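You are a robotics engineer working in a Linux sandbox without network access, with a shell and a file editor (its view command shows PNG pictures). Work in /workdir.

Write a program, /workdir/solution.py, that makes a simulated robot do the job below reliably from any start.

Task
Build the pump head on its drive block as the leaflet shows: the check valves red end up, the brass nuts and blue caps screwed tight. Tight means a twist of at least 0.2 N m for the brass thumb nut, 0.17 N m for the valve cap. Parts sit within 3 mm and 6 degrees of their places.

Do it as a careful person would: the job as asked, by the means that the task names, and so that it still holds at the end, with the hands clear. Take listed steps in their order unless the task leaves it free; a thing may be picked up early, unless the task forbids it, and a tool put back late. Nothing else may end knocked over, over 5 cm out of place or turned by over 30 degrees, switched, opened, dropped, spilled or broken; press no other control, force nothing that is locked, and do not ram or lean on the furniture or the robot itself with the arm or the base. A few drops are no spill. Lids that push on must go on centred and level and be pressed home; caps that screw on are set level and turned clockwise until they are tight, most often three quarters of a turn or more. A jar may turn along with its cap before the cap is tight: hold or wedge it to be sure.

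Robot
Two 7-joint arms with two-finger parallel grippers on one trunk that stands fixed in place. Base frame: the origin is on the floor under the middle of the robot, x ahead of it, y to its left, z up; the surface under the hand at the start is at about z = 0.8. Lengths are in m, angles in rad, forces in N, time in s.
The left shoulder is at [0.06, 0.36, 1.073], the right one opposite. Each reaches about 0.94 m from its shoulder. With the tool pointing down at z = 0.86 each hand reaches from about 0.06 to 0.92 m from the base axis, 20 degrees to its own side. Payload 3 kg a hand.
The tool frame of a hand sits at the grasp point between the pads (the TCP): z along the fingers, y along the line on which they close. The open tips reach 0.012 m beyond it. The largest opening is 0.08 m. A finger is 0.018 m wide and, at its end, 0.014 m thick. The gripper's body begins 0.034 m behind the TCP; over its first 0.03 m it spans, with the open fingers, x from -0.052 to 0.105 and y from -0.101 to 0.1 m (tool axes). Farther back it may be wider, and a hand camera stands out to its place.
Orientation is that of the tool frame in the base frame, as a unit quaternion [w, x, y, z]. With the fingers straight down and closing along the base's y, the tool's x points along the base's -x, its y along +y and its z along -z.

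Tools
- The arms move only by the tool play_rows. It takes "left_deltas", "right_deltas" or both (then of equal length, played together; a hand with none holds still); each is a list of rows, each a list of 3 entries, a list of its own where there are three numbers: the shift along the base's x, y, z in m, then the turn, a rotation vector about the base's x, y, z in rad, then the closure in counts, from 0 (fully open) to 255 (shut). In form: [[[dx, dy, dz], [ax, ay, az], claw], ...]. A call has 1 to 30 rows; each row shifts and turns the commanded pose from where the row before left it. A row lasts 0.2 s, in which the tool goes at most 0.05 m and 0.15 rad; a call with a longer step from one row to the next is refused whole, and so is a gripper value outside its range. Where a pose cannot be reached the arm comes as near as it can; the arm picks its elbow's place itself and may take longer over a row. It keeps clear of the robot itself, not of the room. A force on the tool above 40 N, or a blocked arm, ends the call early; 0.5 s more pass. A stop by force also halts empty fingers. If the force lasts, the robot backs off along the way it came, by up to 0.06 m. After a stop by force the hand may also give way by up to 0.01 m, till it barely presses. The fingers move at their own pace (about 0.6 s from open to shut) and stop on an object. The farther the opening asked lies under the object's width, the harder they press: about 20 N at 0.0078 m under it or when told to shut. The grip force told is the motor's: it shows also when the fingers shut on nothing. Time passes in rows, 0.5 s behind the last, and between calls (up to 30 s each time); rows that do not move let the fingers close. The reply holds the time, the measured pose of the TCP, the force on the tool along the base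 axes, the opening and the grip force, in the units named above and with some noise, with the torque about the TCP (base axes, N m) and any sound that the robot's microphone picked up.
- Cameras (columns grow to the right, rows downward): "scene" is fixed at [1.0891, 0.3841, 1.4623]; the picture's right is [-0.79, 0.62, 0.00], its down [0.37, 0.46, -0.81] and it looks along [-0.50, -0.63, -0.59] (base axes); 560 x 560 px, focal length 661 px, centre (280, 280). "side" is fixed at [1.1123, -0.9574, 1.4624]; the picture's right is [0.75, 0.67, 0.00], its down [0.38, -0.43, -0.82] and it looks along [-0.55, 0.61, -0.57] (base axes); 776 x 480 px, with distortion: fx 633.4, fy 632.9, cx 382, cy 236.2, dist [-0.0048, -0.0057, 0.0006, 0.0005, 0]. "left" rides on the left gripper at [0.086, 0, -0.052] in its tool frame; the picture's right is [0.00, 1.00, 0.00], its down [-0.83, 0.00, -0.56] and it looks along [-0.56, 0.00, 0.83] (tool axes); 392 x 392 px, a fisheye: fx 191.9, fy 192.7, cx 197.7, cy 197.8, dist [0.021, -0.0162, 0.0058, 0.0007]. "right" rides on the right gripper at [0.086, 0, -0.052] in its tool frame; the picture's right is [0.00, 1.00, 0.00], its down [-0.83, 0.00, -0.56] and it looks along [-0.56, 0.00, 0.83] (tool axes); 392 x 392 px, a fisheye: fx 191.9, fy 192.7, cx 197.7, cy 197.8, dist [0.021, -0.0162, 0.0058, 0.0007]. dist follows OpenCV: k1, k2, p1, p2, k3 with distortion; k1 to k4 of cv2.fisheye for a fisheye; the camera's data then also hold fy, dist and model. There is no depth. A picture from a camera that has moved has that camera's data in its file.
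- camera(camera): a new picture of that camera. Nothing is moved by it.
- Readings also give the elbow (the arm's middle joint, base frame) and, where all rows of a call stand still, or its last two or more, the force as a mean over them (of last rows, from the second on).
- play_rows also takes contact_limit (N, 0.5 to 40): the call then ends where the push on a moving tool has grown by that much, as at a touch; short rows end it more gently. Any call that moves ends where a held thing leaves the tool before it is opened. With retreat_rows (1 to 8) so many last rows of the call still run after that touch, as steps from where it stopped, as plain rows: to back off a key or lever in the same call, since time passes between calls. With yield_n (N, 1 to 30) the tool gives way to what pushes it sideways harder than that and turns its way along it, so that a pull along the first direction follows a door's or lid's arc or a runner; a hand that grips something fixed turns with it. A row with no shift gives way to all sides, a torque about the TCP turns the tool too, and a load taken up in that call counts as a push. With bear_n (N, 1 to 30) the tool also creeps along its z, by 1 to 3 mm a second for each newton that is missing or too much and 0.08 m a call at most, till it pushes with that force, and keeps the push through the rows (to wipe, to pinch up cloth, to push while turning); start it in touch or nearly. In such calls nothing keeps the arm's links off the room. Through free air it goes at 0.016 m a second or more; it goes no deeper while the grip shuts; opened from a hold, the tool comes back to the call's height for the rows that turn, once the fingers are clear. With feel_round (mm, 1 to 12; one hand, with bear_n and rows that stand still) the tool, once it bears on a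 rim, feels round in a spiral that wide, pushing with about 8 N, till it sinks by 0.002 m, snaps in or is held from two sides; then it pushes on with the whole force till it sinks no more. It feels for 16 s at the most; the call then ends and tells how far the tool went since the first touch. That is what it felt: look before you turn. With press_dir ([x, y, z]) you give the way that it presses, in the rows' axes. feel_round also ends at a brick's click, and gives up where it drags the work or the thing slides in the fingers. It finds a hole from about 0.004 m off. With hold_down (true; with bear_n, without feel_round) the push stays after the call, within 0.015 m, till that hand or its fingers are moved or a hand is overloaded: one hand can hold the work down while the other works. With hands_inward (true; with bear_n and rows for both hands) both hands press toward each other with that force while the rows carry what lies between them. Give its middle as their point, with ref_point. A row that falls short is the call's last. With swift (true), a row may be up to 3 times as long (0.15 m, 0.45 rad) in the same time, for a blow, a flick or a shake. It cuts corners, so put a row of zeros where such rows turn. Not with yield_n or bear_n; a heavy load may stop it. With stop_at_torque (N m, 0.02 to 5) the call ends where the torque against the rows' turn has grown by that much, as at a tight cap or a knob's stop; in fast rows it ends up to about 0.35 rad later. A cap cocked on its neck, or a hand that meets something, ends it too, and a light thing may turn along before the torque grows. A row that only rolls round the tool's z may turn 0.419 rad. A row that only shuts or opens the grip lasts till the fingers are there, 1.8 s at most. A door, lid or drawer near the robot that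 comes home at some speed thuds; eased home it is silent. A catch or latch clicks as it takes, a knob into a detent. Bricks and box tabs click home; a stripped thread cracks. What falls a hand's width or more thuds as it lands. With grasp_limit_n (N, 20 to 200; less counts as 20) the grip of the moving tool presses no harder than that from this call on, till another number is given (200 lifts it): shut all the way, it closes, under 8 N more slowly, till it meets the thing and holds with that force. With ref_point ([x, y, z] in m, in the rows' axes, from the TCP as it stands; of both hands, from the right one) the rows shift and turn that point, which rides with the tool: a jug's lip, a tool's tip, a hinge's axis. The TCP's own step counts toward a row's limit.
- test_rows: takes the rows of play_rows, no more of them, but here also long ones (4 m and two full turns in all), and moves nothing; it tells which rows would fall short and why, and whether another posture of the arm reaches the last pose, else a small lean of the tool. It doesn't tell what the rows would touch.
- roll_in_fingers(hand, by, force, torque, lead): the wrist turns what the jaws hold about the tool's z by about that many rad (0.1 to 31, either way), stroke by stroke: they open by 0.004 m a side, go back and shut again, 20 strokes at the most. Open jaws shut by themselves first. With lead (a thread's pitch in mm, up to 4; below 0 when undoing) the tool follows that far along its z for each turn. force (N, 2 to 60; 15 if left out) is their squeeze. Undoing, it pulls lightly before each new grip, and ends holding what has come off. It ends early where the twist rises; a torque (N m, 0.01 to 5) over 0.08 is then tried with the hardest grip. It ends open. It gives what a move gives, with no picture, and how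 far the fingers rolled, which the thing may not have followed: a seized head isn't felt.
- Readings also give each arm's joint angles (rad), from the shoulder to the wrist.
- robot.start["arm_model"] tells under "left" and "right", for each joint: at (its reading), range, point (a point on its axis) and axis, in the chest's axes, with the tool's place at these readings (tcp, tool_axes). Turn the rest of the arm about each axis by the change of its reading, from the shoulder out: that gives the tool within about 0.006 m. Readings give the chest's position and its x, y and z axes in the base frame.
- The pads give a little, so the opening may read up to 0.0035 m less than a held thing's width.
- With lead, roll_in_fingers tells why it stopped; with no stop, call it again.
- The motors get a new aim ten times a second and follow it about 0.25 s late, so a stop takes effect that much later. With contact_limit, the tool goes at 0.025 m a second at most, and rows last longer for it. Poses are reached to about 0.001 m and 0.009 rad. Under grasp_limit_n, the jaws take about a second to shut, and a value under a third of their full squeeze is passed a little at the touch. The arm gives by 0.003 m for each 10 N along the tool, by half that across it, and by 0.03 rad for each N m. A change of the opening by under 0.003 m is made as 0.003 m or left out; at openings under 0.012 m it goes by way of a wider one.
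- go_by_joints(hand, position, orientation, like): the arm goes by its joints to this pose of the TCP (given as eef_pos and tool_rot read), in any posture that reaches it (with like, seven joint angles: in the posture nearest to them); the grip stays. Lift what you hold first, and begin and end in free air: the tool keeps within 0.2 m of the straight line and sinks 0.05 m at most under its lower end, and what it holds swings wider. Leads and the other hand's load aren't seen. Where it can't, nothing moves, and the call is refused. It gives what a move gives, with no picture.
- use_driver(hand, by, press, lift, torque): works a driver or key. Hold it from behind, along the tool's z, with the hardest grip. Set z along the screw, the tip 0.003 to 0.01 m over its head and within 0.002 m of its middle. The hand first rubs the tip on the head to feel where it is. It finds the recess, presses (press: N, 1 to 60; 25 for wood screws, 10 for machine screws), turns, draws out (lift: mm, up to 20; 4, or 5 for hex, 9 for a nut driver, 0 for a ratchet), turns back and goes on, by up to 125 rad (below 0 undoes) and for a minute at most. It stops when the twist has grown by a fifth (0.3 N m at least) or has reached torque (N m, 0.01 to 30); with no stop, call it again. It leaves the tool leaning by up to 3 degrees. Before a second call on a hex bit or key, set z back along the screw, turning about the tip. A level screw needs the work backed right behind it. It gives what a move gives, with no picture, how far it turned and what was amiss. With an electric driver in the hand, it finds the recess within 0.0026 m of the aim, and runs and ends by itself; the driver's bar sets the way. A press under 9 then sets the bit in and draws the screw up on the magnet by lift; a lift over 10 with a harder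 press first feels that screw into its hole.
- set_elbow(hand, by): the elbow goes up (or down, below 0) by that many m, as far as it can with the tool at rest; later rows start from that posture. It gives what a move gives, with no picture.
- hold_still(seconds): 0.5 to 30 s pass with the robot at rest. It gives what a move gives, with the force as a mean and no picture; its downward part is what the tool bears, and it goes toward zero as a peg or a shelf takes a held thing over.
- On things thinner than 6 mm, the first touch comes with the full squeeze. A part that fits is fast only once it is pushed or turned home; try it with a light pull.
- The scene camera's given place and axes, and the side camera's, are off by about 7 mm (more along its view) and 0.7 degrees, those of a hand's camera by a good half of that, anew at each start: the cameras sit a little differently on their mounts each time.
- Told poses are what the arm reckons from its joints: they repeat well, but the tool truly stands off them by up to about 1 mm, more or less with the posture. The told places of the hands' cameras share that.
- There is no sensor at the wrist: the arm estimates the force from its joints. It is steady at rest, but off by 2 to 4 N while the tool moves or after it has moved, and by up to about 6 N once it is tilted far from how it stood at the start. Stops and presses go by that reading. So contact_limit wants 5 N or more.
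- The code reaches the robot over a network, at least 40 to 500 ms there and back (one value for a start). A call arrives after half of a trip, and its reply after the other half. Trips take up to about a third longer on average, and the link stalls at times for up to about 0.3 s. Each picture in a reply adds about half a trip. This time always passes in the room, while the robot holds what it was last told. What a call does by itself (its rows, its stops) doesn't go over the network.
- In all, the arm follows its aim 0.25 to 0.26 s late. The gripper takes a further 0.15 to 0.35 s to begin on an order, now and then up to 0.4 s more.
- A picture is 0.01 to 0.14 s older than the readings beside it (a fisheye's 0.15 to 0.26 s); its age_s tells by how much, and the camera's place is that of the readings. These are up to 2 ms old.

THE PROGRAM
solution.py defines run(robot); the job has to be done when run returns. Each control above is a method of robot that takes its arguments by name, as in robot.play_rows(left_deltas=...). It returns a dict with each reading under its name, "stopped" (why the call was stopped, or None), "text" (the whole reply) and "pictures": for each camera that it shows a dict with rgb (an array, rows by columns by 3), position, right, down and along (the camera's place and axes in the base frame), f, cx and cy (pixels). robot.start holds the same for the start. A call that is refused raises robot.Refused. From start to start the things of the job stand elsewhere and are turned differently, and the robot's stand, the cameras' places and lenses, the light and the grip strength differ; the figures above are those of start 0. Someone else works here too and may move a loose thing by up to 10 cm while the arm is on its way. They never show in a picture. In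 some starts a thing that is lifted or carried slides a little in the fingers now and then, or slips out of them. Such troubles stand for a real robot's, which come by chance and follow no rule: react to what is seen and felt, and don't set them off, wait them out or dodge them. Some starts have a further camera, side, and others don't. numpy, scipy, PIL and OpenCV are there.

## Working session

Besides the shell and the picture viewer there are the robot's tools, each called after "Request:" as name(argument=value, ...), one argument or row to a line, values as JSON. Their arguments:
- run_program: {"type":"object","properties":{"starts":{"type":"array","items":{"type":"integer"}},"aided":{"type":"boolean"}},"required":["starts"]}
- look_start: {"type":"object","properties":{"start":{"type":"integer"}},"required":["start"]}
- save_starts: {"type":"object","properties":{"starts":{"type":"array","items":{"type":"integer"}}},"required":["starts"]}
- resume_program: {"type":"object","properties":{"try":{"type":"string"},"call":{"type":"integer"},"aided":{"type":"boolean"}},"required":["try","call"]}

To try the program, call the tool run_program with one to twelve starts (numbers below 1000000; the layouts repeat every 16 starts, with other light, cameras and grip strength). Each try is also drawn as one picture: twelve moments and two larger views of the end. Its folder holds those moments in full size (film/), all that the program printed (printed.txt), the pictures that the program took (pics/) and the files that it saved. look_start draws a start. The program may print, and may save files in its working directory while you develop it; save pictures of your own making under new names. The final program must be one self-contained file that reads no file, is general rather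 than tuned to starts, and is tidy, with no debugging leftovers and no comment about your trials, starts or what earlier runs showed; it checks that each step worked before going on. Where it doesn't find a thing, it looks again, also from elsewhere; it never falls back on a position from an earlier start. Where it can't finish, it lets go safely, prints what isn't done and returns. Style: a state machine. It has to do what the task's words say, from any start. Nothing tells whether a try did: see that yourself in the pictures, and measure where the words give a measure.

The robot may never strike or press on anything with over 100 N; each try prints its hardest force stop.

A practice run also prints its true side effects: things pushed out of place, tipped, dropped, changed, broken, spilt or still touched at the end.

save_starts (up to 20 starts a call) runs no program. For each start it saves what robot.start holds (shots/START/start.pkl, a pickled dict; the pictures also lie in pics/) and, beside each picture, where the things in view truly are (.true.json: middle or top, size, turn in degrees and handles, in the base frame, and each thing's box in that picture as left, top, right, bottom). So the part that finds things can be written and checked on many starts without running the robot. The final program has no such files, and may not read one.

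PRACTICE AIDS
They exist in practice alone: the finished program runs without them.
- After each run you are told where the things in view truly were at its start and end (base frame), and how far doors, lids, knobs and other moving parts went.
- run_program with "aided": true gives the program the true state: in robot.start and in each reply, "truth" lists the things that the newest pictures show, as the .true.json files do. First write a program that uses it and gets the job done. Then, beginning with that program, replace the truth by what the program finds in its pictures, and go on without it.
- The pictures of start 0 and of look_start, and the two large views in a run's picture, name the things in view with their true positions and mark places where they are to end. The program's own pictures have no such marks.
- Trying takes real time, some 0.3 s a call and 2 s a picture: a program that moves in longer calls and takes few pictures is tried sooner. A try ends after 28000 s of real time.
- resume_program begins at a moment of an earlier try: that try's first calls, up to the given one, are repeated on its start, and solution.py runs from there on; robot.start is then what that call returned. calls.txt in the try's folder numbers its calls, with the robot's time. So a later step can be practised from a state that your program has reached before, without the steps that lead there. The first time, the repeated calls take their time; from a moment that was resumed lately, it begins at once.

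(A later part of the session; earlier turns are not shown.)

```bash
cd /workdir; ls; ls src dev runs; wc -l src/*; cat dev/build.sh; cat src/00_head.py src/10_shapes.py
```

```text
__pycache__
dev
old
pics
runs
shots
solution.py
src
start0
v
dev:
aided.py
base.py
blind.py
build.sh
calls.py
corr0.pkl
d1.py
d2.py
d3.py
data.py
e_cap.py
e_far.py
e_hand.py
e_high.py
e_mech.py
e_noise.py
e_nut.py
e_sem.py
f1.py
f2.py
far.py
h1.py
k1.py
k2.py
lib.py
m0.py
mock.py
ortho.py
p1.py
p2.py
plans.py
rec.py
s1.py
s2.py
show.py
tail.py
top.py
z1.py

runs:
002_start4
003_start0
004_start0
005_start0
006_start0
006_start1
006_start6
006_start7
007_start0
007_start6
008_start0
008_start1
008_start2
008_start3
008_start5
008_start7
008_start9
009_start0
010_start0
011_start4
012_start4
013_start0
014_start0
015_start0
016_start0
017_start0
018_start0
019_start0
020_start0
021_start0
022_start1
022_start15
022_start9
023_start1
023_start12
023_start15
024_start0
024_start1
024_start12
024_start13
024_start15
024_start2
024_start3
024_start4
024_start5
024_start6
024_start7
024_start9

src:
00_head.py
10_shapes.py
20_view.py
30_find.py
35_scene.py
40_arm.py
50_plan.py
60_job.py
   88 src/00_head.py
  209 src/10_shapes.py
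  252 src/20_view.py
  188 src/30_find.py
  142 src/35_scene.py
  374 src/40_arm.py
  168 src/50_plan.py
  587 src/60_job.py
 2008 total
#!/bin/bash
# usage: build.sh [extra files...]  -> solution.py
cd /workdir; cat src/[0-9]*.py > dev/lib.py; cat dev/lib.py "$@" > solution.py; python3 -m py_compile solution.py
"""Builds the pump head on its drive block, in the order of the leaflet.

The hand cameras find the parts by their colours and outlines, and are calibrated on the
drive block.  A state machine then takes each part through the same stages: locate it, bring
it within easy reach if need be, pick it, fit it, and check the result.
Lengths are in metres, angles in radians, poses are 4 x 4 matrices in the base frame.
"""
import copy
import functools
import itertools
import math
from collections import namedtuple

import cv2
import numpy as np
from scipy.spatial import KDTree
from scipy.spatial.transform import Rotation

BENCH = 0.8
UP = np.array([0.0, 0.0, 1.0])


class Trouble(Exception):
    """A step did not go as planned."""


# ---------------------------------------------------------------------------- geometry

def frame(shift=(0, 0, 0), turn=(0, 0, 0)):
    pose = np.eye(4)
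    pose[:3, :3] = Rotation.from_rotvec(turn).as_matrix()
    pose[:3, 3] = shift
    return pose


def upright(x, y, z, yaw=0.0):
    return frame((x, y, z), (0, 0, yaw))


def inverse(pose):
    return np.linalg.inv(pose)


def apply(pose, points):
    return np.asarray(points) @ pose[:3, :3].T + pose[:3, 3]


def nudged(pose, shift=(0, 0, 0), turn=(0, 0, 0), about=None):
    """The pose turned about a point (its own origin if none) and shifted, in base axes."""
    about = pose[:3, 3] if about is None else about
    return frame(about + np.asarray(shift), turn) @ frame(-about) @ pose


def turn_between(a, b):
    return Rotation.from_matrix(b[:3, :3] @ a[:3, :3].T).as_rotvec()


def yaw_of(pose):
    return math.atan2(pose[1, 0], pose[0, 0])


def tilt_of(pose):
    return math.acos(min(1.0, max(-1.0, pose[2, 2])))


def wrap(angle):
    return (angle + math.pi) % math.tau - math.pi


def norm(vectors):
    return np.linalg.norm(vectors, axis=-1)


def unit(vectors):
    return vectors / (norm(vectors)[..., None] + 1e-12)


def grid_of(*axes):
    return np.array(list(itertools.product(*axes)))


def bearing(start, end):
    return math.atan2(end[1] - start[1], end[0] - start[0])


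def heading(angle):
    return np.stack([np.cos(angle), np.sin(angle), np.zeros_like(angle, dtype=float)], -1)


# ---------------------------------------------------------------------------- shapes

def ring(radius, z, pitch):
    """Points on a circle, with their tangents and outward normals."""
    count = max(12, round(math.tau * radius / pitch))
    out = heading(np.arange(count) * math.tau / count)
    return radius * out + z * UP, np.cross(UP, out), out


def segment(a, b, out, pitch):
    """Points on a line, with their tangents and outward normals."""
    count = max(2, round(norm(b - a) / pitch))
    along = (np.arange(count)[:, None] + 0.5) / count
    return a + along * (b - a), np.tile(unit(b - a), (count, 1)), np.tile(out, (count, 1))


def slab(start, step, low, high):
    """Where start + t * step enters and leaves the interval from low to high."""
    step = np.where(np.abs(step) < 1e-9, 1e-9, step)
    a, b = (low - start) / step, (high - start) / step
    return np.minimum(a, b), np.maximum(a, b)


class Box:
    """A box on the z axis of its place.  `edges` names the outlines that show well."""
    dark = False

    def __init__(self, length, width, z0, z1, edges="", place=None, pitch=0.004):
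        self.low = np.array([-length / 2, -width / 2, z0])
        self.high = np.array([length / 2, width / 2, z1])
        self.edges, self.pitch = edges.split(), pitch
        self.place = np.eye(4) if place is None else place

    def outline(self, eye):
        for name, z in (("top", self.high[2]), ("foot", self.low[2])):
            if name not in self.edges:
                continue
            for out in heading(np.arange(4) * math.pi / 2):
                along = np.cross(UP, out)
                middle = out * self.high + z * UP
                half = along * (abs(along @ self.high) - 0.005)
                yield segment(middle - half, middle + half, out, self.pitch)

    def hides(self, points, eye, grown):
        enter, leave = slab(points, eye - points, self.low - grown, self.high + grown)
        return np.maximum(enter.max(1), 0) < np.minimum(leave.min(1), 1)

    def cloud(self):
        counts = np.ceil((self.high - self.low) / (2 * self.pitch)).astype(int) + 1
        grid = grid_of(*map(np.linspace, self.low, self.high, counts))
        return grid[(np.isclose(grid, self.low) | np.isclose(grid, self.high)).any(1)]


class Rod:
    """A cylinder along the z axis of its place."""
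    dark = False

    def __init__(self, x, radius, z0, z1, edges="", turn=(0, 0, 0), z=0.0):
        self.radius, self.z0, self.z1, self.edges = radius, z0, z1, edges.split()
        self.place = frame((x, 0, z), turn)

    def outline(self, eye):
        if "top" in self.edges:
            yield ring(self.radius, self.z1, 0.002)
        if "foot" in self.edges:
            yield ring(self.radius, self.z0, 0.002)
        away = math.hypot(eye[0], eye[1])
        if "side" in self.edges and away > 2 * self.radius:
            for sign in (-1, 1):
                out = heading(math.atan2(eye[1], eye[0]) + sign * math.acos(self.radius / away))
                foot = out * self.radius
                yield segment(foot + self.z0 * UP, foot + self.z1 * UP, out, 0.003)

    def hides(self, points, eye, grown):
        step = eye - points
        enter, leave = slab(points[:, 2], step[:, 2], self.z0 - grown, self.z1 + grown)
        a = (step[:, :2] ** 2).sum(1) + 1e-12
        b = (step[:, :2] * points[:, :2]).sum(1) / a
        root = b * b - ((points[:, :2] ** 2).sum(1) - (self.radius + grown) ** 2) / a
        half = np.sqrt(np.maximum(root, 0))
        enter = np.maximum(np.maximum(enter, -b - half), 0)
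        return (root > 0) & (enter < np.minimum(np.minimum(leave, half - b), 1))

    def cloud(self):
        levels = np.linspace(self.z0, self.z1, math.ceil((self.z1 - self.z0) / 0.008) + 1)
        return np.vstack([ring(self.radius, z, 0.005)[0] for z in levels])


class Hole:
    """The dark mouth of a bore in a face that looks up (or down)."""
    dark = True

    def __init__(self, x, radius, z, facing=1):
        self.radius, self.facing, self.place = radius, facing, frame((x, 0, z))

    def outline(self, eye):
        if self.facing * unit(eye)[2] > 0.35:
            yield ring(self.radius, 0.0, 0.0015)


class Shape:
    """A kind of thing: its solids and holes, and the colour of its `painted` solids."""

    def __init__(self, name, solids, holes=(), colour=None, painted=None, is_round=False):
        self.name, self.solids, self.holes = name, list(solids), list(holes)
        self.colour, self.is_round = colour, is_round
        self.painted = self.solids if painted is None else self.solids[:painted]
        self.cloud = np.vstack([apply(s.place, s.cloud()) for s in self.solids])
        self.low, self.high = self.cloud.min(0), self.cloud.max(0)
        self.middle = (self.low + self.high) / 2
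        self.radius = norm(self.cloud - self.middle).max()
        self.height = self.high[2]

    def hides(self, points, eye, grown, solids=None):
        hidden = np.zeros(len(points), bool)
        for solid in self.solids if solids is None else solids:
            into = inverse(solid.place)
            hidden |= solid.hides(apply(into, points), apply(into, eye), grown)
        return hidden

    def outline(self, eye):
        """Edge points seen from `eye`, their tangents and normals, and which rim a hole."""
        found = []
        for piece in self.solids + self.holes:
            turn = piece.place[:3, :3].T
            for points, along, out in piece.outline(apply(inverse(piece.place), eye)):
                found.append((apply(piece.place, points), along @ turn, out @ turn,
                              np.full(len(points), piece.dark)))
        columns = [np.concatenate(column) for column in zip(*found)]
        shown = ~self.hides(columns[0], eye, -0.0003)
        return [column[shown] for column in columns]


BORE_X, STUD_X = 0.025, 0.068
BOTH = (-1, 1)
BLOCK = Shape(
    "drive block",
    [Box(0.2, 0.11, 0, 0.012, "top"), Box(0.16, 0.046, 0.012, 0.05, "top")]
    + [Rod(s * STUD_X, 0.0029, 0.05, 0.105, "side") for s in BOTH],
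    [Hole(s * BORE_X, 0.0077, 0.05) for s in BOTH], "green", 1)
PISTON = Shape(
    "piston",
    [Rod(0, 0.0068, 0, 0.036, "top side"), Rod(0, 0.0025, 0.036, 0.066, "top side")],
    is_round=True)
PLATE = Shape(
    "wash plate", [Box(0.156, 0.032, 0, 0.018, "top")],
    [Hole(s * x, r, 0.018) for s in BOTH for x, r in ((STUD_X, 0.0034), (BORE_X, 0.003))], "tan")
SEAL = Shape(
    "piston seal", [Rod(0, 0.0069, 0, 0.0088, "top foot side")], [Hole(0, 0.0028, 0.0088)],
    "orange", is_round=True)
HEAD = Shape(
    "pump head",
    [Box(0.156, 0.032, 0, 0.028, "top")]
    + [Rod(s * BORE_X, 0.0079, 0.028, 0.042, "top side") for s in BOTH],
    [Hole(s * x, r, z) for s in BOTH
     for x, r, z in ((STUD_X, 0.0034, 0.028), (BORE_X, 0.0053, 0.0417))])
NUT = Shape(
    "brass thumb nut", [Rod(0, 0.0128, 0.005, 0.017, "top side"), Rod(0, 0.008, 0, 0.005)],
    [Hole(0, 0.0033, 0.017)], "brass", is_round=True)
VALVE = Shape(
    "check valve",
    [Rod(0, 0.0049, 0.016, 0.024, "top foot side"), Rod(0, 0.0049, 0, 0.016, "side")],
    colour="red", painted=1, is_round=True)
CAP = Shape(
    "valve cap", [Rod(0, 0.0113, 0, 0.026, "top foot side")], [Hole(0, 0.0031, 0.0255)],
    "blue", is_round=True)
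LINK = Shape(
    "link capillary",
    [Rod(s * BORE_X, 0.0065, 0.008, 0.024, "top foot side") for s in BOTH]
    + [Rod(s * BORE_X, 0.0027, 0, 0.008) for s in BOTH]
    + [Rod(s * BORE_X, 0.0015, 0.024, 0.04) for s in BOTH]
    + [Rod(0, 0.0015, -0.019, 0.019, "side", (0, math.pi / 2, 0), 0.0452)],
    colour="tan", painted=2)
PISTON_HOLDER = Shape(
    "piston holder", [Box(0.189, 0.04, 0, 0.02, "top")],
    [Hole(x, 0.0033, 0.02) for x in (0.025, 0.075)], "white")
VALVE_HOLDER = Shape(
    "valve holder", [Box(0.075, 0.036, 0, 0.015, "top")],
    [Hole(s * 0.02, 0.0056, 0.015) for s in BOTH], "white")
LEAFLET = Shape(
    "leaflet",
    [Box(0.42, 0.298, -0.002, 0, "top", frame((0, -0.0215, 0.1345), (math.pi / 3, 0, 0)), 0.008),
     Box(0.42, 0.19, 0, 0.003, "top", pitch=0.01),
     Box(0.26, 0.08, 0, 0.15, "", frame((0, 0.04, 0)), 0.01)],
    colour="white", painted=1)


class Thing:
    """One thing on the bench, in a hand or on the block."""

    def __init__(self, shape, pose):
        self.shape, self.pose = shape, pose
        self.fitted = self.tight = False

    @property
    def middle(self):
        return apply(self.pose, self.shape.middle)

    def cloud(self):
        return apply(self.pose, self.shape.cloud)

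    def hides(self, points, eye, grown=0.0005):
        sight = unit(points - eye)
        if norm(np.cross(sight, self.middle - eye)).min(initial=1.0) > self.shape.radius:
            return np.zeros(len(points), bool)
        into = inverse(self.pose)
        return self.shape.hides(apply(into, points), apply(into, eye), grown)
```

```bash
cd /workdir; cat src/20_view.py src/30_find.py
```

```text
# ---------------------------------------------------------------------------- pictures

CAMERA_AT = np.array([0.0865, 0.0, -0.052])
CAMERA_SLANT = 0.597


def finger_boxes(opening):
    """The fingers in the tool frame, as (low corner, high corner)."""
    boxes = []
    for sign in BOTH:
        for wide, inner, outer, z0, z1 in ((0.0092, 0, 0.014, -0.012, 0.012),
                                           (0.0115, 0.003, 0.021, -0.018, -0.008),
                                           (0.0115, 0.003, 0.028, -0.034, -0.018)):
            y0, y1 = sorted(sign * (opening / 2 + y) for y in (inner, outer))
            boxes.append((np.array([-wide, y0, z0]), np.array([wide, y1, z1])))
    return boxes


PALM = (np.array([-0.032, -0.102, -0.1]), np.array([0.032, 0.102, -0.034]))
PALM_SPOTS = np.array([(0.028, y, z) for y in np.linspace(-0.012, 0.012, 9) for z in (-0.052, -0.058)])
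# The hue of each paint and its latitude, in degrees, and the chroma from which it counts.
PAINTS = {"red": (2, 8, 22), "orange": (18, 7, 30), "brass": (43, 7, 35), "tan": (37, 9, 14),
          "green": (107, 25, 6), "blue": (-136, 20, 22)}


def sample(image, pixels, order=cv2.INTER_LINEAR):
    """The image's values at any array of pixel places."""
    flat = pixels.reshape(-1, 2).astype(np.float32)
    padded = np.zeros((max(1, math.ceil(len(flat) / 512)) * 512, 2), np.float32)
    padded[:len(flat)] = flat
    values = cv2.remap(image, padded.reshape(-1, 512, 2), None, order,
                       borderMode=cv2.BORDER_REPLICATE)
    values = values.reshape(len(padded), -1)[:len(flat)]
    return values.reshape(pixels.shape[:-1] + image.shape[2:])


class Mount:
    """How a hand camera truly sits, against its told place: shift and turn in its own axes."""

    def __init__(self):
        self.error = np.zeros(6)
        self.pose = np.eye(4)
        self.told, self.count = np.eye(4), 0

    def remember(self, told):
        """Averages the camera's told place in the tool frame, for the readings are noisy."""
        self.count += 1
        self.told = nudged(self.told, (told - self.told)[:3, 3] / self.count,
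                           turn_between(self.told, told) / self.count)

    def correct(self, step):
        self.error = self.error + step
        self.pose = frame(self.error[:3], self.error[3:])


class Picture:
    """Pixels, with their colours balanced on the white palm of the hand, and maps made of them."""

    def __init__(self, rgb, palm):
        self.pixels = np.ascontiguousarray(np.asarray(rgb)[..., :3], np.uint8)
        white = np.median(sample(self.pixels, palm), 0) + 1
        self.brightness = white.mean()
        self.gains = (self.brightness / white).astype(np.float32)

    def slopes(self):
        smooth = cv2.GaussianBlur(self.pixels * self.gains, (0, 0), 0.6)
        return [cv2.Scharr(smooth, -1, *way, scale=1 / 32) for way in ((1, 0), (0, 1))]

    @functools.lru_cache(maxsize=40)
    def map(self, kind):
        """The likeness to a paint or, for "edges", the products of the slopes."""
        red, green, blue = cv2.split(self.pixels * self.gains)
        if kind == "edges":
            gx, gy = self.slopes()
            values = cv2.merge([(a * b).sum(-1) for a, b in ((gx, gx), (gx, gy), (gy, gy))])
        elif kind == "white":
            light = cv2.morphologyEx(green, cv2.MORPH_CLOSE, np.ones((5, 5)))
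            values = np.clip((light / self.brightness - 0.45) / 0.25, 0, 1)
        else:
            hue, latitude, least = PAINTS[kind]
            chroma = red - (green + blue) / 2 + 0.866j * (green - blue)
            off = np.angle(chroma * np.exp(-1j * math.radians(hue)), deg=True) / latitude
            power = np.abs(chroma) ** 2
            values = np.exp(-0.5 * off ** 2) * power / (power + least ** 2)
        return cv2.GaussianBlur(values.astype(np.float32), (0, 0), 0.7)

    def edge_choices(self, pixels, normals, dark, reach):
        """Edges across each normal, within `reach` pixels: their offsets and their merits."""
        steps = np.arange(-math.ceil(2 * reach) - 1, math.ceil(2 * reach) + 2) / 2
        places = pixels[:, None] + steps[:, None] * normals[:, None]
        gx, gy = (sample(slope, places, cv2.INTER_CUBIC) for slope in self.slopes())
        nx, ny = normals[:, 0, None, None], normals[:, 1, None, None]
        across = gx * nx + gy * ny
        strength = norm(across)
        before, here, after = strength[:, :-2], strength[:, 1:-1], strength[:, 2:]
        peak = (here > before) & (here >= after)
        peak &= ~dark[:, None] | (across.sum(-1)[:, 1:-1] > 0)
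        offsets = steps[1:-1] + peak * 0.25 * (after - before) / np.maximum(
            2 * here - before - after, 1e-6)
        clean = np.maximum(here - 1.2 * norm(gx * ny - gy * nx)[:, 1:-1] - 2.0, 0)
        return offsets, peak * clean / (clean + 8.0)


class View:
    """A picture of a hand camera, with the hand's state when it was taken."""

    def __init__(self, shot, mount, tool, opening):
        left, _, right = np.linalg.svd(np.array([shot[k] for k in ("right", "down", "along")]).T)
        self.told = frame(shot["position"])
        self.told[:3, :3] = left @ right
        mount.remember(inverse(tool) @ self.told)
        self.mount, self.tool, self.opening = mount, self.told @ inverse(mount.told), opening
        self.focal = np.array([shot["f"], shot["fy"]])
        self.centre = np.array([shot["cx"], shot["cy"]])
        self.lens = np.append(np.asarray(shot["dist"])[3::-1], 1.0)
        self.picture = Picture(shot["rgb"], self.project(apply(self.tool, PALM_SPOTS)))

    @property
    def pose(self):
        return self.told @ self.mount.pose

    @property
    def eye(self):
        return self.pose[:3, 3]

    def in_hand(self):
        """The same view with the tool frame for its world."""
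        view = copy.copy(self)
        view.told, view.tool = inverse(self.tool) @ self.told, np.eye(4)
        return view

    def project(self, points):
        local = apply(inverse(self.pose), points)
        aside = np.hypot(local[..., 0], local[..., 1]) + 1e-12
        angle = np.arctan2(aside, local[..., 2])
        scale = angle * np.polyval(self.lens, angle * angle) / aside
        return local[..., :2] * scale[..., None] * self.focal + self.centre

    def shows(self, points, margin=3.0):
        """Which points lie in the picture and are not behind the hand."""
        pixels = self.project(points)
        last = np.array(self.picture.pixels.shape[1::-1]) - 1 - margin
        shown = ((pixels > margin) & (pixels < last)).all(1)
        shown &= norm((pixels - self.centre) / self.focal) < 1.04 - margin / self.focal[0]
        into = inverse(self.tool)
        local, eye = apply(into, points[shown]), apply(into, self.eye)
        free = np.ones(len(local), bool)
        for low, high in finger_boxes(self.opening + 0.002) + [PALM]:
            enter, leave = slab(local, eye - local, low - 0.001, high + 0.001)
            free &= np.maximum(enter.max(1), 0) >= np.minimum(leave.min(1), 1)
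        shown[shown] = free
        return shown


# ---------------------------------------------------------------------------- fitting outlines

ON_BENCH = np.array([0.01, 0.01, 0.0004, 0.002, 0.002, 0.2])
MOUNT_SPREAD = np.array([0.004] * 3 + [0.007] * 3)
ARM_SPREAD = np.array([0.0002] * 3 + [0.0007] * 3)
PIXEL_NOISE = 0.6


def in_sight(points, view, blockers, owner):
    """Which points of a thing show in a view, with no other thing before them."""
    shown = view.shows(points)
    for other in blockers:
        if other is not owner:
            shown &= ~other.hides(points, view.eye)
    return shown


class Match:
    """A thing's outline in one view, with the picture's edges near it."""

    def __init__(self, thing, view, blockers, reach):
        eye = view.eye
        points, along, out, dark = thing.shape.outline(apply(inverse(thing.pose), eye))
        points = apply(thing.pose, points)
        shown = in_sight(points, view, blockers, thing)
        points, self.dark, turn = points[shown], dark[shown], thing.pose[:3, :3].T
        self.pixels = view.project(points)
        slope = (view.project(points[:, None] + 1e-5 * np.eye(3)) - self.pixels[:, None]) / 1e-5
        tangent = np.einsum("ni,nij->nj", along[shown] @ turn, slope)
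        normals = unit(tangent[:, ::-1] * [1, -1])
        gain = np.einsum("nij,nj->ni", slope, normals)
        sign = np.where((gain * (out[shown] @ turn)).sum(1) < 0, -1.0, 1.0)[:, None]
        normals, gain = normals * sign, gain * sign
        self.offsets, self.merits = view.picture.edge_choices(self.pixels, normals, self.dark, reach)
        self.by_thing = np.hstack([gain, np.cross(points - thing.middle, gain)])
        axes = view.pose[:3, :3]
        self.by_camera = -np.hstack([gain @ axes, np.cross(points - eye, gain) @ axes])

    def pull(self, moved, blur):
        """Where the edges draw each point, once it has moved so far, and how firmly."""
        near = self.merits * np.exp(-0.5 * ((self.offsets - moved[:, None]) / blur) ** 2)
        total = near.sum(1) + 1e-9
        return (near * self.offsets).sum(1) / total, total / (total + 0.15)


def fit(things, views, spread=ON_BENCH, reach=5.0, blockers=(), calibrate=False, axes=None):
    """Moves the things till their outlines lie on the edges in the views.

    `spread` tells how far each may plausibly shift and turn, along `axes` (the base's if none).
    With `calibrate` the cameras' mounts are corrected along with them.
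    """
    axes = np.kron(np.eye(2), np.eye(3) if axes is None else axes)
    mounts = list(dict.fromkeys(view.mount for view in views)) if calibrate else []
    owners = list(things) + mounts + (list(views) if len(views) > 1 else [])
    slot = {owner: np.arange(6) + 6 * i for i, owner in enumerate(owners)}
    stiffness = np.diag(np.tile(ARM_SPREAD ** -2.0, len(owners)))
    so_far = np.zeros(6 * len(owners))
    for thing in things:
        stiffness[np.ix_(slot[thing], slot[thing])] = axes @ np.diag(spread ** -2.0) @ axes.T
    for mount in mounts:
        stiffness[slot[mount], slot[mount]] = MOUNT_SPREAD ** -2.0
        so_far[slot[mount]] = mount.error
    for span in (reach, max(2.5, reach / 2), 2.0):
        terms = []
        for thing, view in itertools.product(things, views):
            match = Match(thing, view, blockers, span)
            cameras = [owner for owner in (view.mount, view) if owner in slot]
            terms.append((match, np.concatenate([slot[o] for o in [thing] + cameras]),
                          np.hstack([match.by_thing] + [match.by_camera] * len(cameras))))
        step = np.zeros(len(so_far))
        for blur in np.geomspace(0.6 * span, 0.7, 7):
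            normal, force = stiffness.copy(), -stiffness @ so_far
            for match, columns, rows in terms:
                target, weight = match.pull(rows @ step[columns], blur)
                weighted = rows.T * weight / PIXEL_NOISE ** 2
                normal[np.ix_(columns, columns)] += weighted @ rows
                force[columns] += weighted @ target
            step = np.linalg.solve(normal, force)
        for thing in things:
            move = step[slot[thing]]
            thing.pose = nudged(thing.pose, move[:3], move[3:], thing.middle)
        for mount in mounts:
            mount.correct(step[slot[mount]])
        for owner in list(things) + mounts:
            so_far[slot[owner]] += step[slot[owner]]


def support(thing, views, blockers=()):
    """The share of the thing's outline that lies on edges in the views (0 if it hardly shows)."""
    found = []
    for view in views:
        match = Match(thing, view, blockers, 2.0)
        found.append(match.pull(np.zeros(len(match.pixels)), 0.7)[1])
    found = np.concatenate(found) if found else []
    return float(np.mean(found)) if len(found) >= 8 else 0.0



# ---------------------------------------------------------------------------- finding things

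CELL = 0.002
LEVEL = 0.006
WORK_AREA = (np.array([0.24, -0.8]), np.array([1.12, 0.8]))
Mark = namedtuple("Mark", "kind points weights")
Find = namedtuple("Find", "merit thing")


class Chart:
    """Maps of a patch of the bench from above, at any height, fused from several views."""
    MESH = 8

    def __init__(self, views, low, high, blockers=()):
        self.views, self.low, self.blockers = views, low, blockers
        self.size = np.ceil((high - low) / CELL / self.MESH).astype(int)
        knots = np.moveaxis(np.indices(self.size), 0, -1) * self.MESH + (self.MESH - 1) / 2
        self.knots = low + knots * CELL
        self.layers = {}

    def sightings(self, height):
        """For each view: the window that it covers, the pixel of each cell there, and its weight."""
        points = np.dstack([self.knots, np.full(self.size, BENCH + height)]).reshape(-1, 3)
        for view in self.views:
            away = norm(points - view.eye)
            weight = (view.eye[2] - BENCH - height) / away ** 3 * view.shows(points) * (away < 0.62)
            for blocker in self.blockers:
                weight[blocker.hides(points, view.eye, 0.006)] = 0
            weight = np.maximum(weight, 0).reshape(self.size).astype(np.float32)
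            x, y, wide, high = cv2.boundingRect((weight > 0).astype(np.uint8))
            if wide:
                window = np.s_[y:y + high, x:x + wide]
                pixels = view.project(points.reshape(*self.size, 3)[window]).astype(np.float32)
                yield (view, np.s_[y * self.MESH:(y + high) * self.MESH, x * self.MESH:(x + wide) * self.MESH],
                       *(cv2.resize(a, None, fx=self.MESH, fy=self.MESH) for a in (pixels, weight[window])))

    def layer(self, kind, level, stride):
        """The likeness to a paint, or the edges as complex numbers at twice their normal's angle."""
        if (kind, level, stride) not in self.layers:
            total = np.zeros(self.size * self.MESH, np.complex64 if kind == "edges" else np.float32)
            weights = np.full(total.shape, 0.5, np.float32)
            for view, window, pixels, weight in self.sightings(level * LEVEL):
                values = cv2.remap(view.picture.map(kind), pixels, None, cv2.INTER_LINEAR)
                if kind == "edges":
                    uu, uv, vv = cv2.split(values)
                    by_x, by_y = np.gradient(pixels, axis=(0, 1))
                    u, v = np.moveaxis(by_x + 1j * by_y, -1, 0)
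                    field = uu * u * u + 2 * uv * u * v + vv * v * v
                    values = field / (np.abs(field) + 1e-6) * (uu + vv) / (uu + vv + 60)
                total[window] += weight * values
                weights[window] += weight
            rows, columns = self.size * self.MESH // stride
            cells = (total / weights)[:rows * stride, :columns * stride]
            self.layers[kind, level, stride] = cells.reshape(rows, stride, columns, stride).mean((1, 3))
        return self.layers[kind, level, stride]

    def peaks(self, marks, turns, stride, count):
        """The places and turns in which marks agree best with the maps, as (score, x, y, turn)."""
        border = math.ceil(max(norm(mark.points[:, :2]).max() for mark in marks) / CELL / stride)
        rows, columns = self.size * self.MESH // stride
        padded = {}

        def shifted(kind, point):
            key = kind, round(point[2] / LEVEL)
            if key not in padded:
                padded[key] = np.pad(self.layer(*key, stride), border)
            i, j = np.rint(point[:2] / CELL / stride).astype(int) + border
            return padded[key][i:i + rows, j:j + columns]

        best, best_turn = np.zeros((2, rows, columns), np.float32)
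        for turn in turns:
            score = np.zeros((rows, columns), np.float32)
            for kind, points, weights in marks:
                weights = np.conj(weights * np.exp(2j * turn)) if kind == "edges" else weights
                for point, weight in zip(apply(upright(0, 0, 0, turn), points), weights.tolist()):
                    score += (weight * shifted(kind, point)).real
            best_turn[score > best] = turn
            best = np.maximum(best, score)
        tops = np.argwhere((best == cv2.dilate(best, np.ones((9, 9)))) & (best > 0.15))
        tops = sorted(tops, key=lambda top: -best[tuple(top)])[:count]
        return [(best[tuple(top)], *(self.low + (top * stride + (stride - 1) / 2) * CELL),
                 best_turn[tuple(top)]) for top in tops]


def thinned(points, most=60):
    return points[np.unique(np.linspace(0, len(points) - 1, most).astype(int))]


def edge_mark(shape, rest):
    """The level outlines of a shape in a resting pose, as they show from above."""
    points, along, _, _ = shape.outline(apply(inverse(rest), apply(rest, shape.middle) + UP))
    along = along @ rest[:3, :3].T
    kept = thinned(np.flatnonzero(np.abs(along[:, 2]) < 0.3), 90)
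    return Mark("edges", apply(rest, points[kept]), -(along[kept] @ [1, 1j, 0]) ** 2 / len(kept))


def top_of(solids, pose):
    return max(apply(pose @ solid.place, solid.cloud())[:, 2].max() for solid in solids)


def paint_mark(shape, pose):
    """Points within the paint of a shape, as it shows from above, and points close around it."""
    if shape is LEAFLET:
        sheet = grid_of(np.linspace(-0.23, 0.23, 11), (-0.13, -0.1, -0.06, 0, 0.08), [0])
        ahead = np.linspace((-0.19, -0.115, 0), (0.19, -0.115, 0), 9)
        local = np.vstack([apply(shape.painted[0].place, sheet), ahead])
        points, within = apply(pose, local), (np.abs(local[:, 0]) < 0.2) & (local[:, 2] > 0)
    else:
        top, middle = top_of(shape.painted, pose), apply(pose, shape.middle)
        steps = np.arange(-shape.radius - 0.008, shape.radius + 0.008, 0.0015)
        points = grid_of(middle[0] + steps, middle[1] + steps, [middle[2] - shape.radius])
        local, eye = apply(inverse(pose), points), apply(inverse(pose), middle + 100 * UP)
        within, close, about = (shape.hides(local, eye, grown, shape.painted)
                                for grown in (-0.001, 0.003, 0.006))
        covers = [solid for solid in shape.solids if top_of([solid], pose) > top + 0.02]
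        within &= ~shape.hides(local, eye, 0.0, covers)
        kept = np.append(thinned(np.flatnonzero(within), 40),
                         thinned(np.flatnonzero(about & ~close), 30))
        points, within = points[kept], within[kept]
        points[:, 2] = top - 0.004
    return Mark(shape.colour, points, np.where(within, 1 / within.sum(), -0.7 / (~within).sum()))


def best_views(thing, views, blockers):
    """The views that show a thing from nearest by."""
    points = thinned(thing.cloud(), 20)
    worth = {view: in_sight(points, view, blockers, thing).mean() / norm(thing.middle - view.eye)
             for view in views}
    best = sorted(views, key=worth.get, reverse=True)[:8 if thing.shape is LEAFLET else 4]
    return [view for view in best if worth[view] > 0]


def paint_share(thing, views, blockers):
    """How well a thing's place in the views has its colour, against its surroundings."""
    kind, points, signs = paint_mark(thing.shape, thing.pose)
    total, weights = np.zeros(len(points)), np.full(len(points), 0.3)
    for view in views:
        weight = in_sight(points, view, blockers, thing) / norm(points - view.eye) ** 2
        total += weight * sample(view.picture.map(kind), view.project(points))
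        weights += weight
    return max(0.0, total / weights @ signs)


def rating(thing, views, blockers):
    """From 0 to 1, how well the views show a thing at its pose, by its outline and its colour."""
    edges = support(thing, views, blockers)
    if thing.shape.colour is None:
        return edges
    return (edges ** 2 * paint_share(thing, views, blockers)) ** (1 / 3)


def levelled(thing, pose):
    """The pose, slid and turned on its support to where the thing has been measured."""
    middle = apply(pose, thing.shape.middle)
    return nudged(pose, (thing.middle - middle) * [1, 1, 0], turn_between(pose, thing.pose) * UP, middle)


def try_guess(shape, pose, views, blockers, spread=ON_BENCH, reach=4.0):
    """Refines a guess at a thing's pose on the views, and rates it."""
    thing = Thing(shape, pose)
    views = best_views(thing, views, blockers)
    if not views:
        return Find(0.0, thing)
    fit([thing], views, spread, reach, blockers)
    return Find(rating(thing, views, blockers), thing)


def spot(shape, chart, count, rest=np.eye(4), reach=4.0):
    """The likeliest places of a shape that rests on the bench, each refined and rated."""
    marks = [edge_mark(shape, rest)] + ([paint_mark(shape, rest)] if shape.colour else [])
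    extent = norm(marks[0].points[:, :2]).max()
    stride = 1 + int(extent / 0.06)
    standing = abs(rest[2, 2]) > 0.9
    circle = math.pi if standing and shape is not LEAFLET else math.tau
    steps = 1 if standing and shape.is_round else math.ceil(circle * extent / (1.5 * stride * CELL))
    finds = []
    for score, x, y, turn in chart.peaks(marks, np.arange(steps) * circle / steps, stride, count):
        guess = upright(x, y, BENCH, turn) @ rest
        merit, thing = try_guess(shape, guess, chart.views, chart.blockers, reach=reach)
        thing.pose = levelled(thing, guess)
        finds.append(Find((merit ** 3 * score / len(marks)) ** 0.25, thing))
    return finds


def ranked(finds):
    return sorted(finds, key=lambda find: -find.merit)
```

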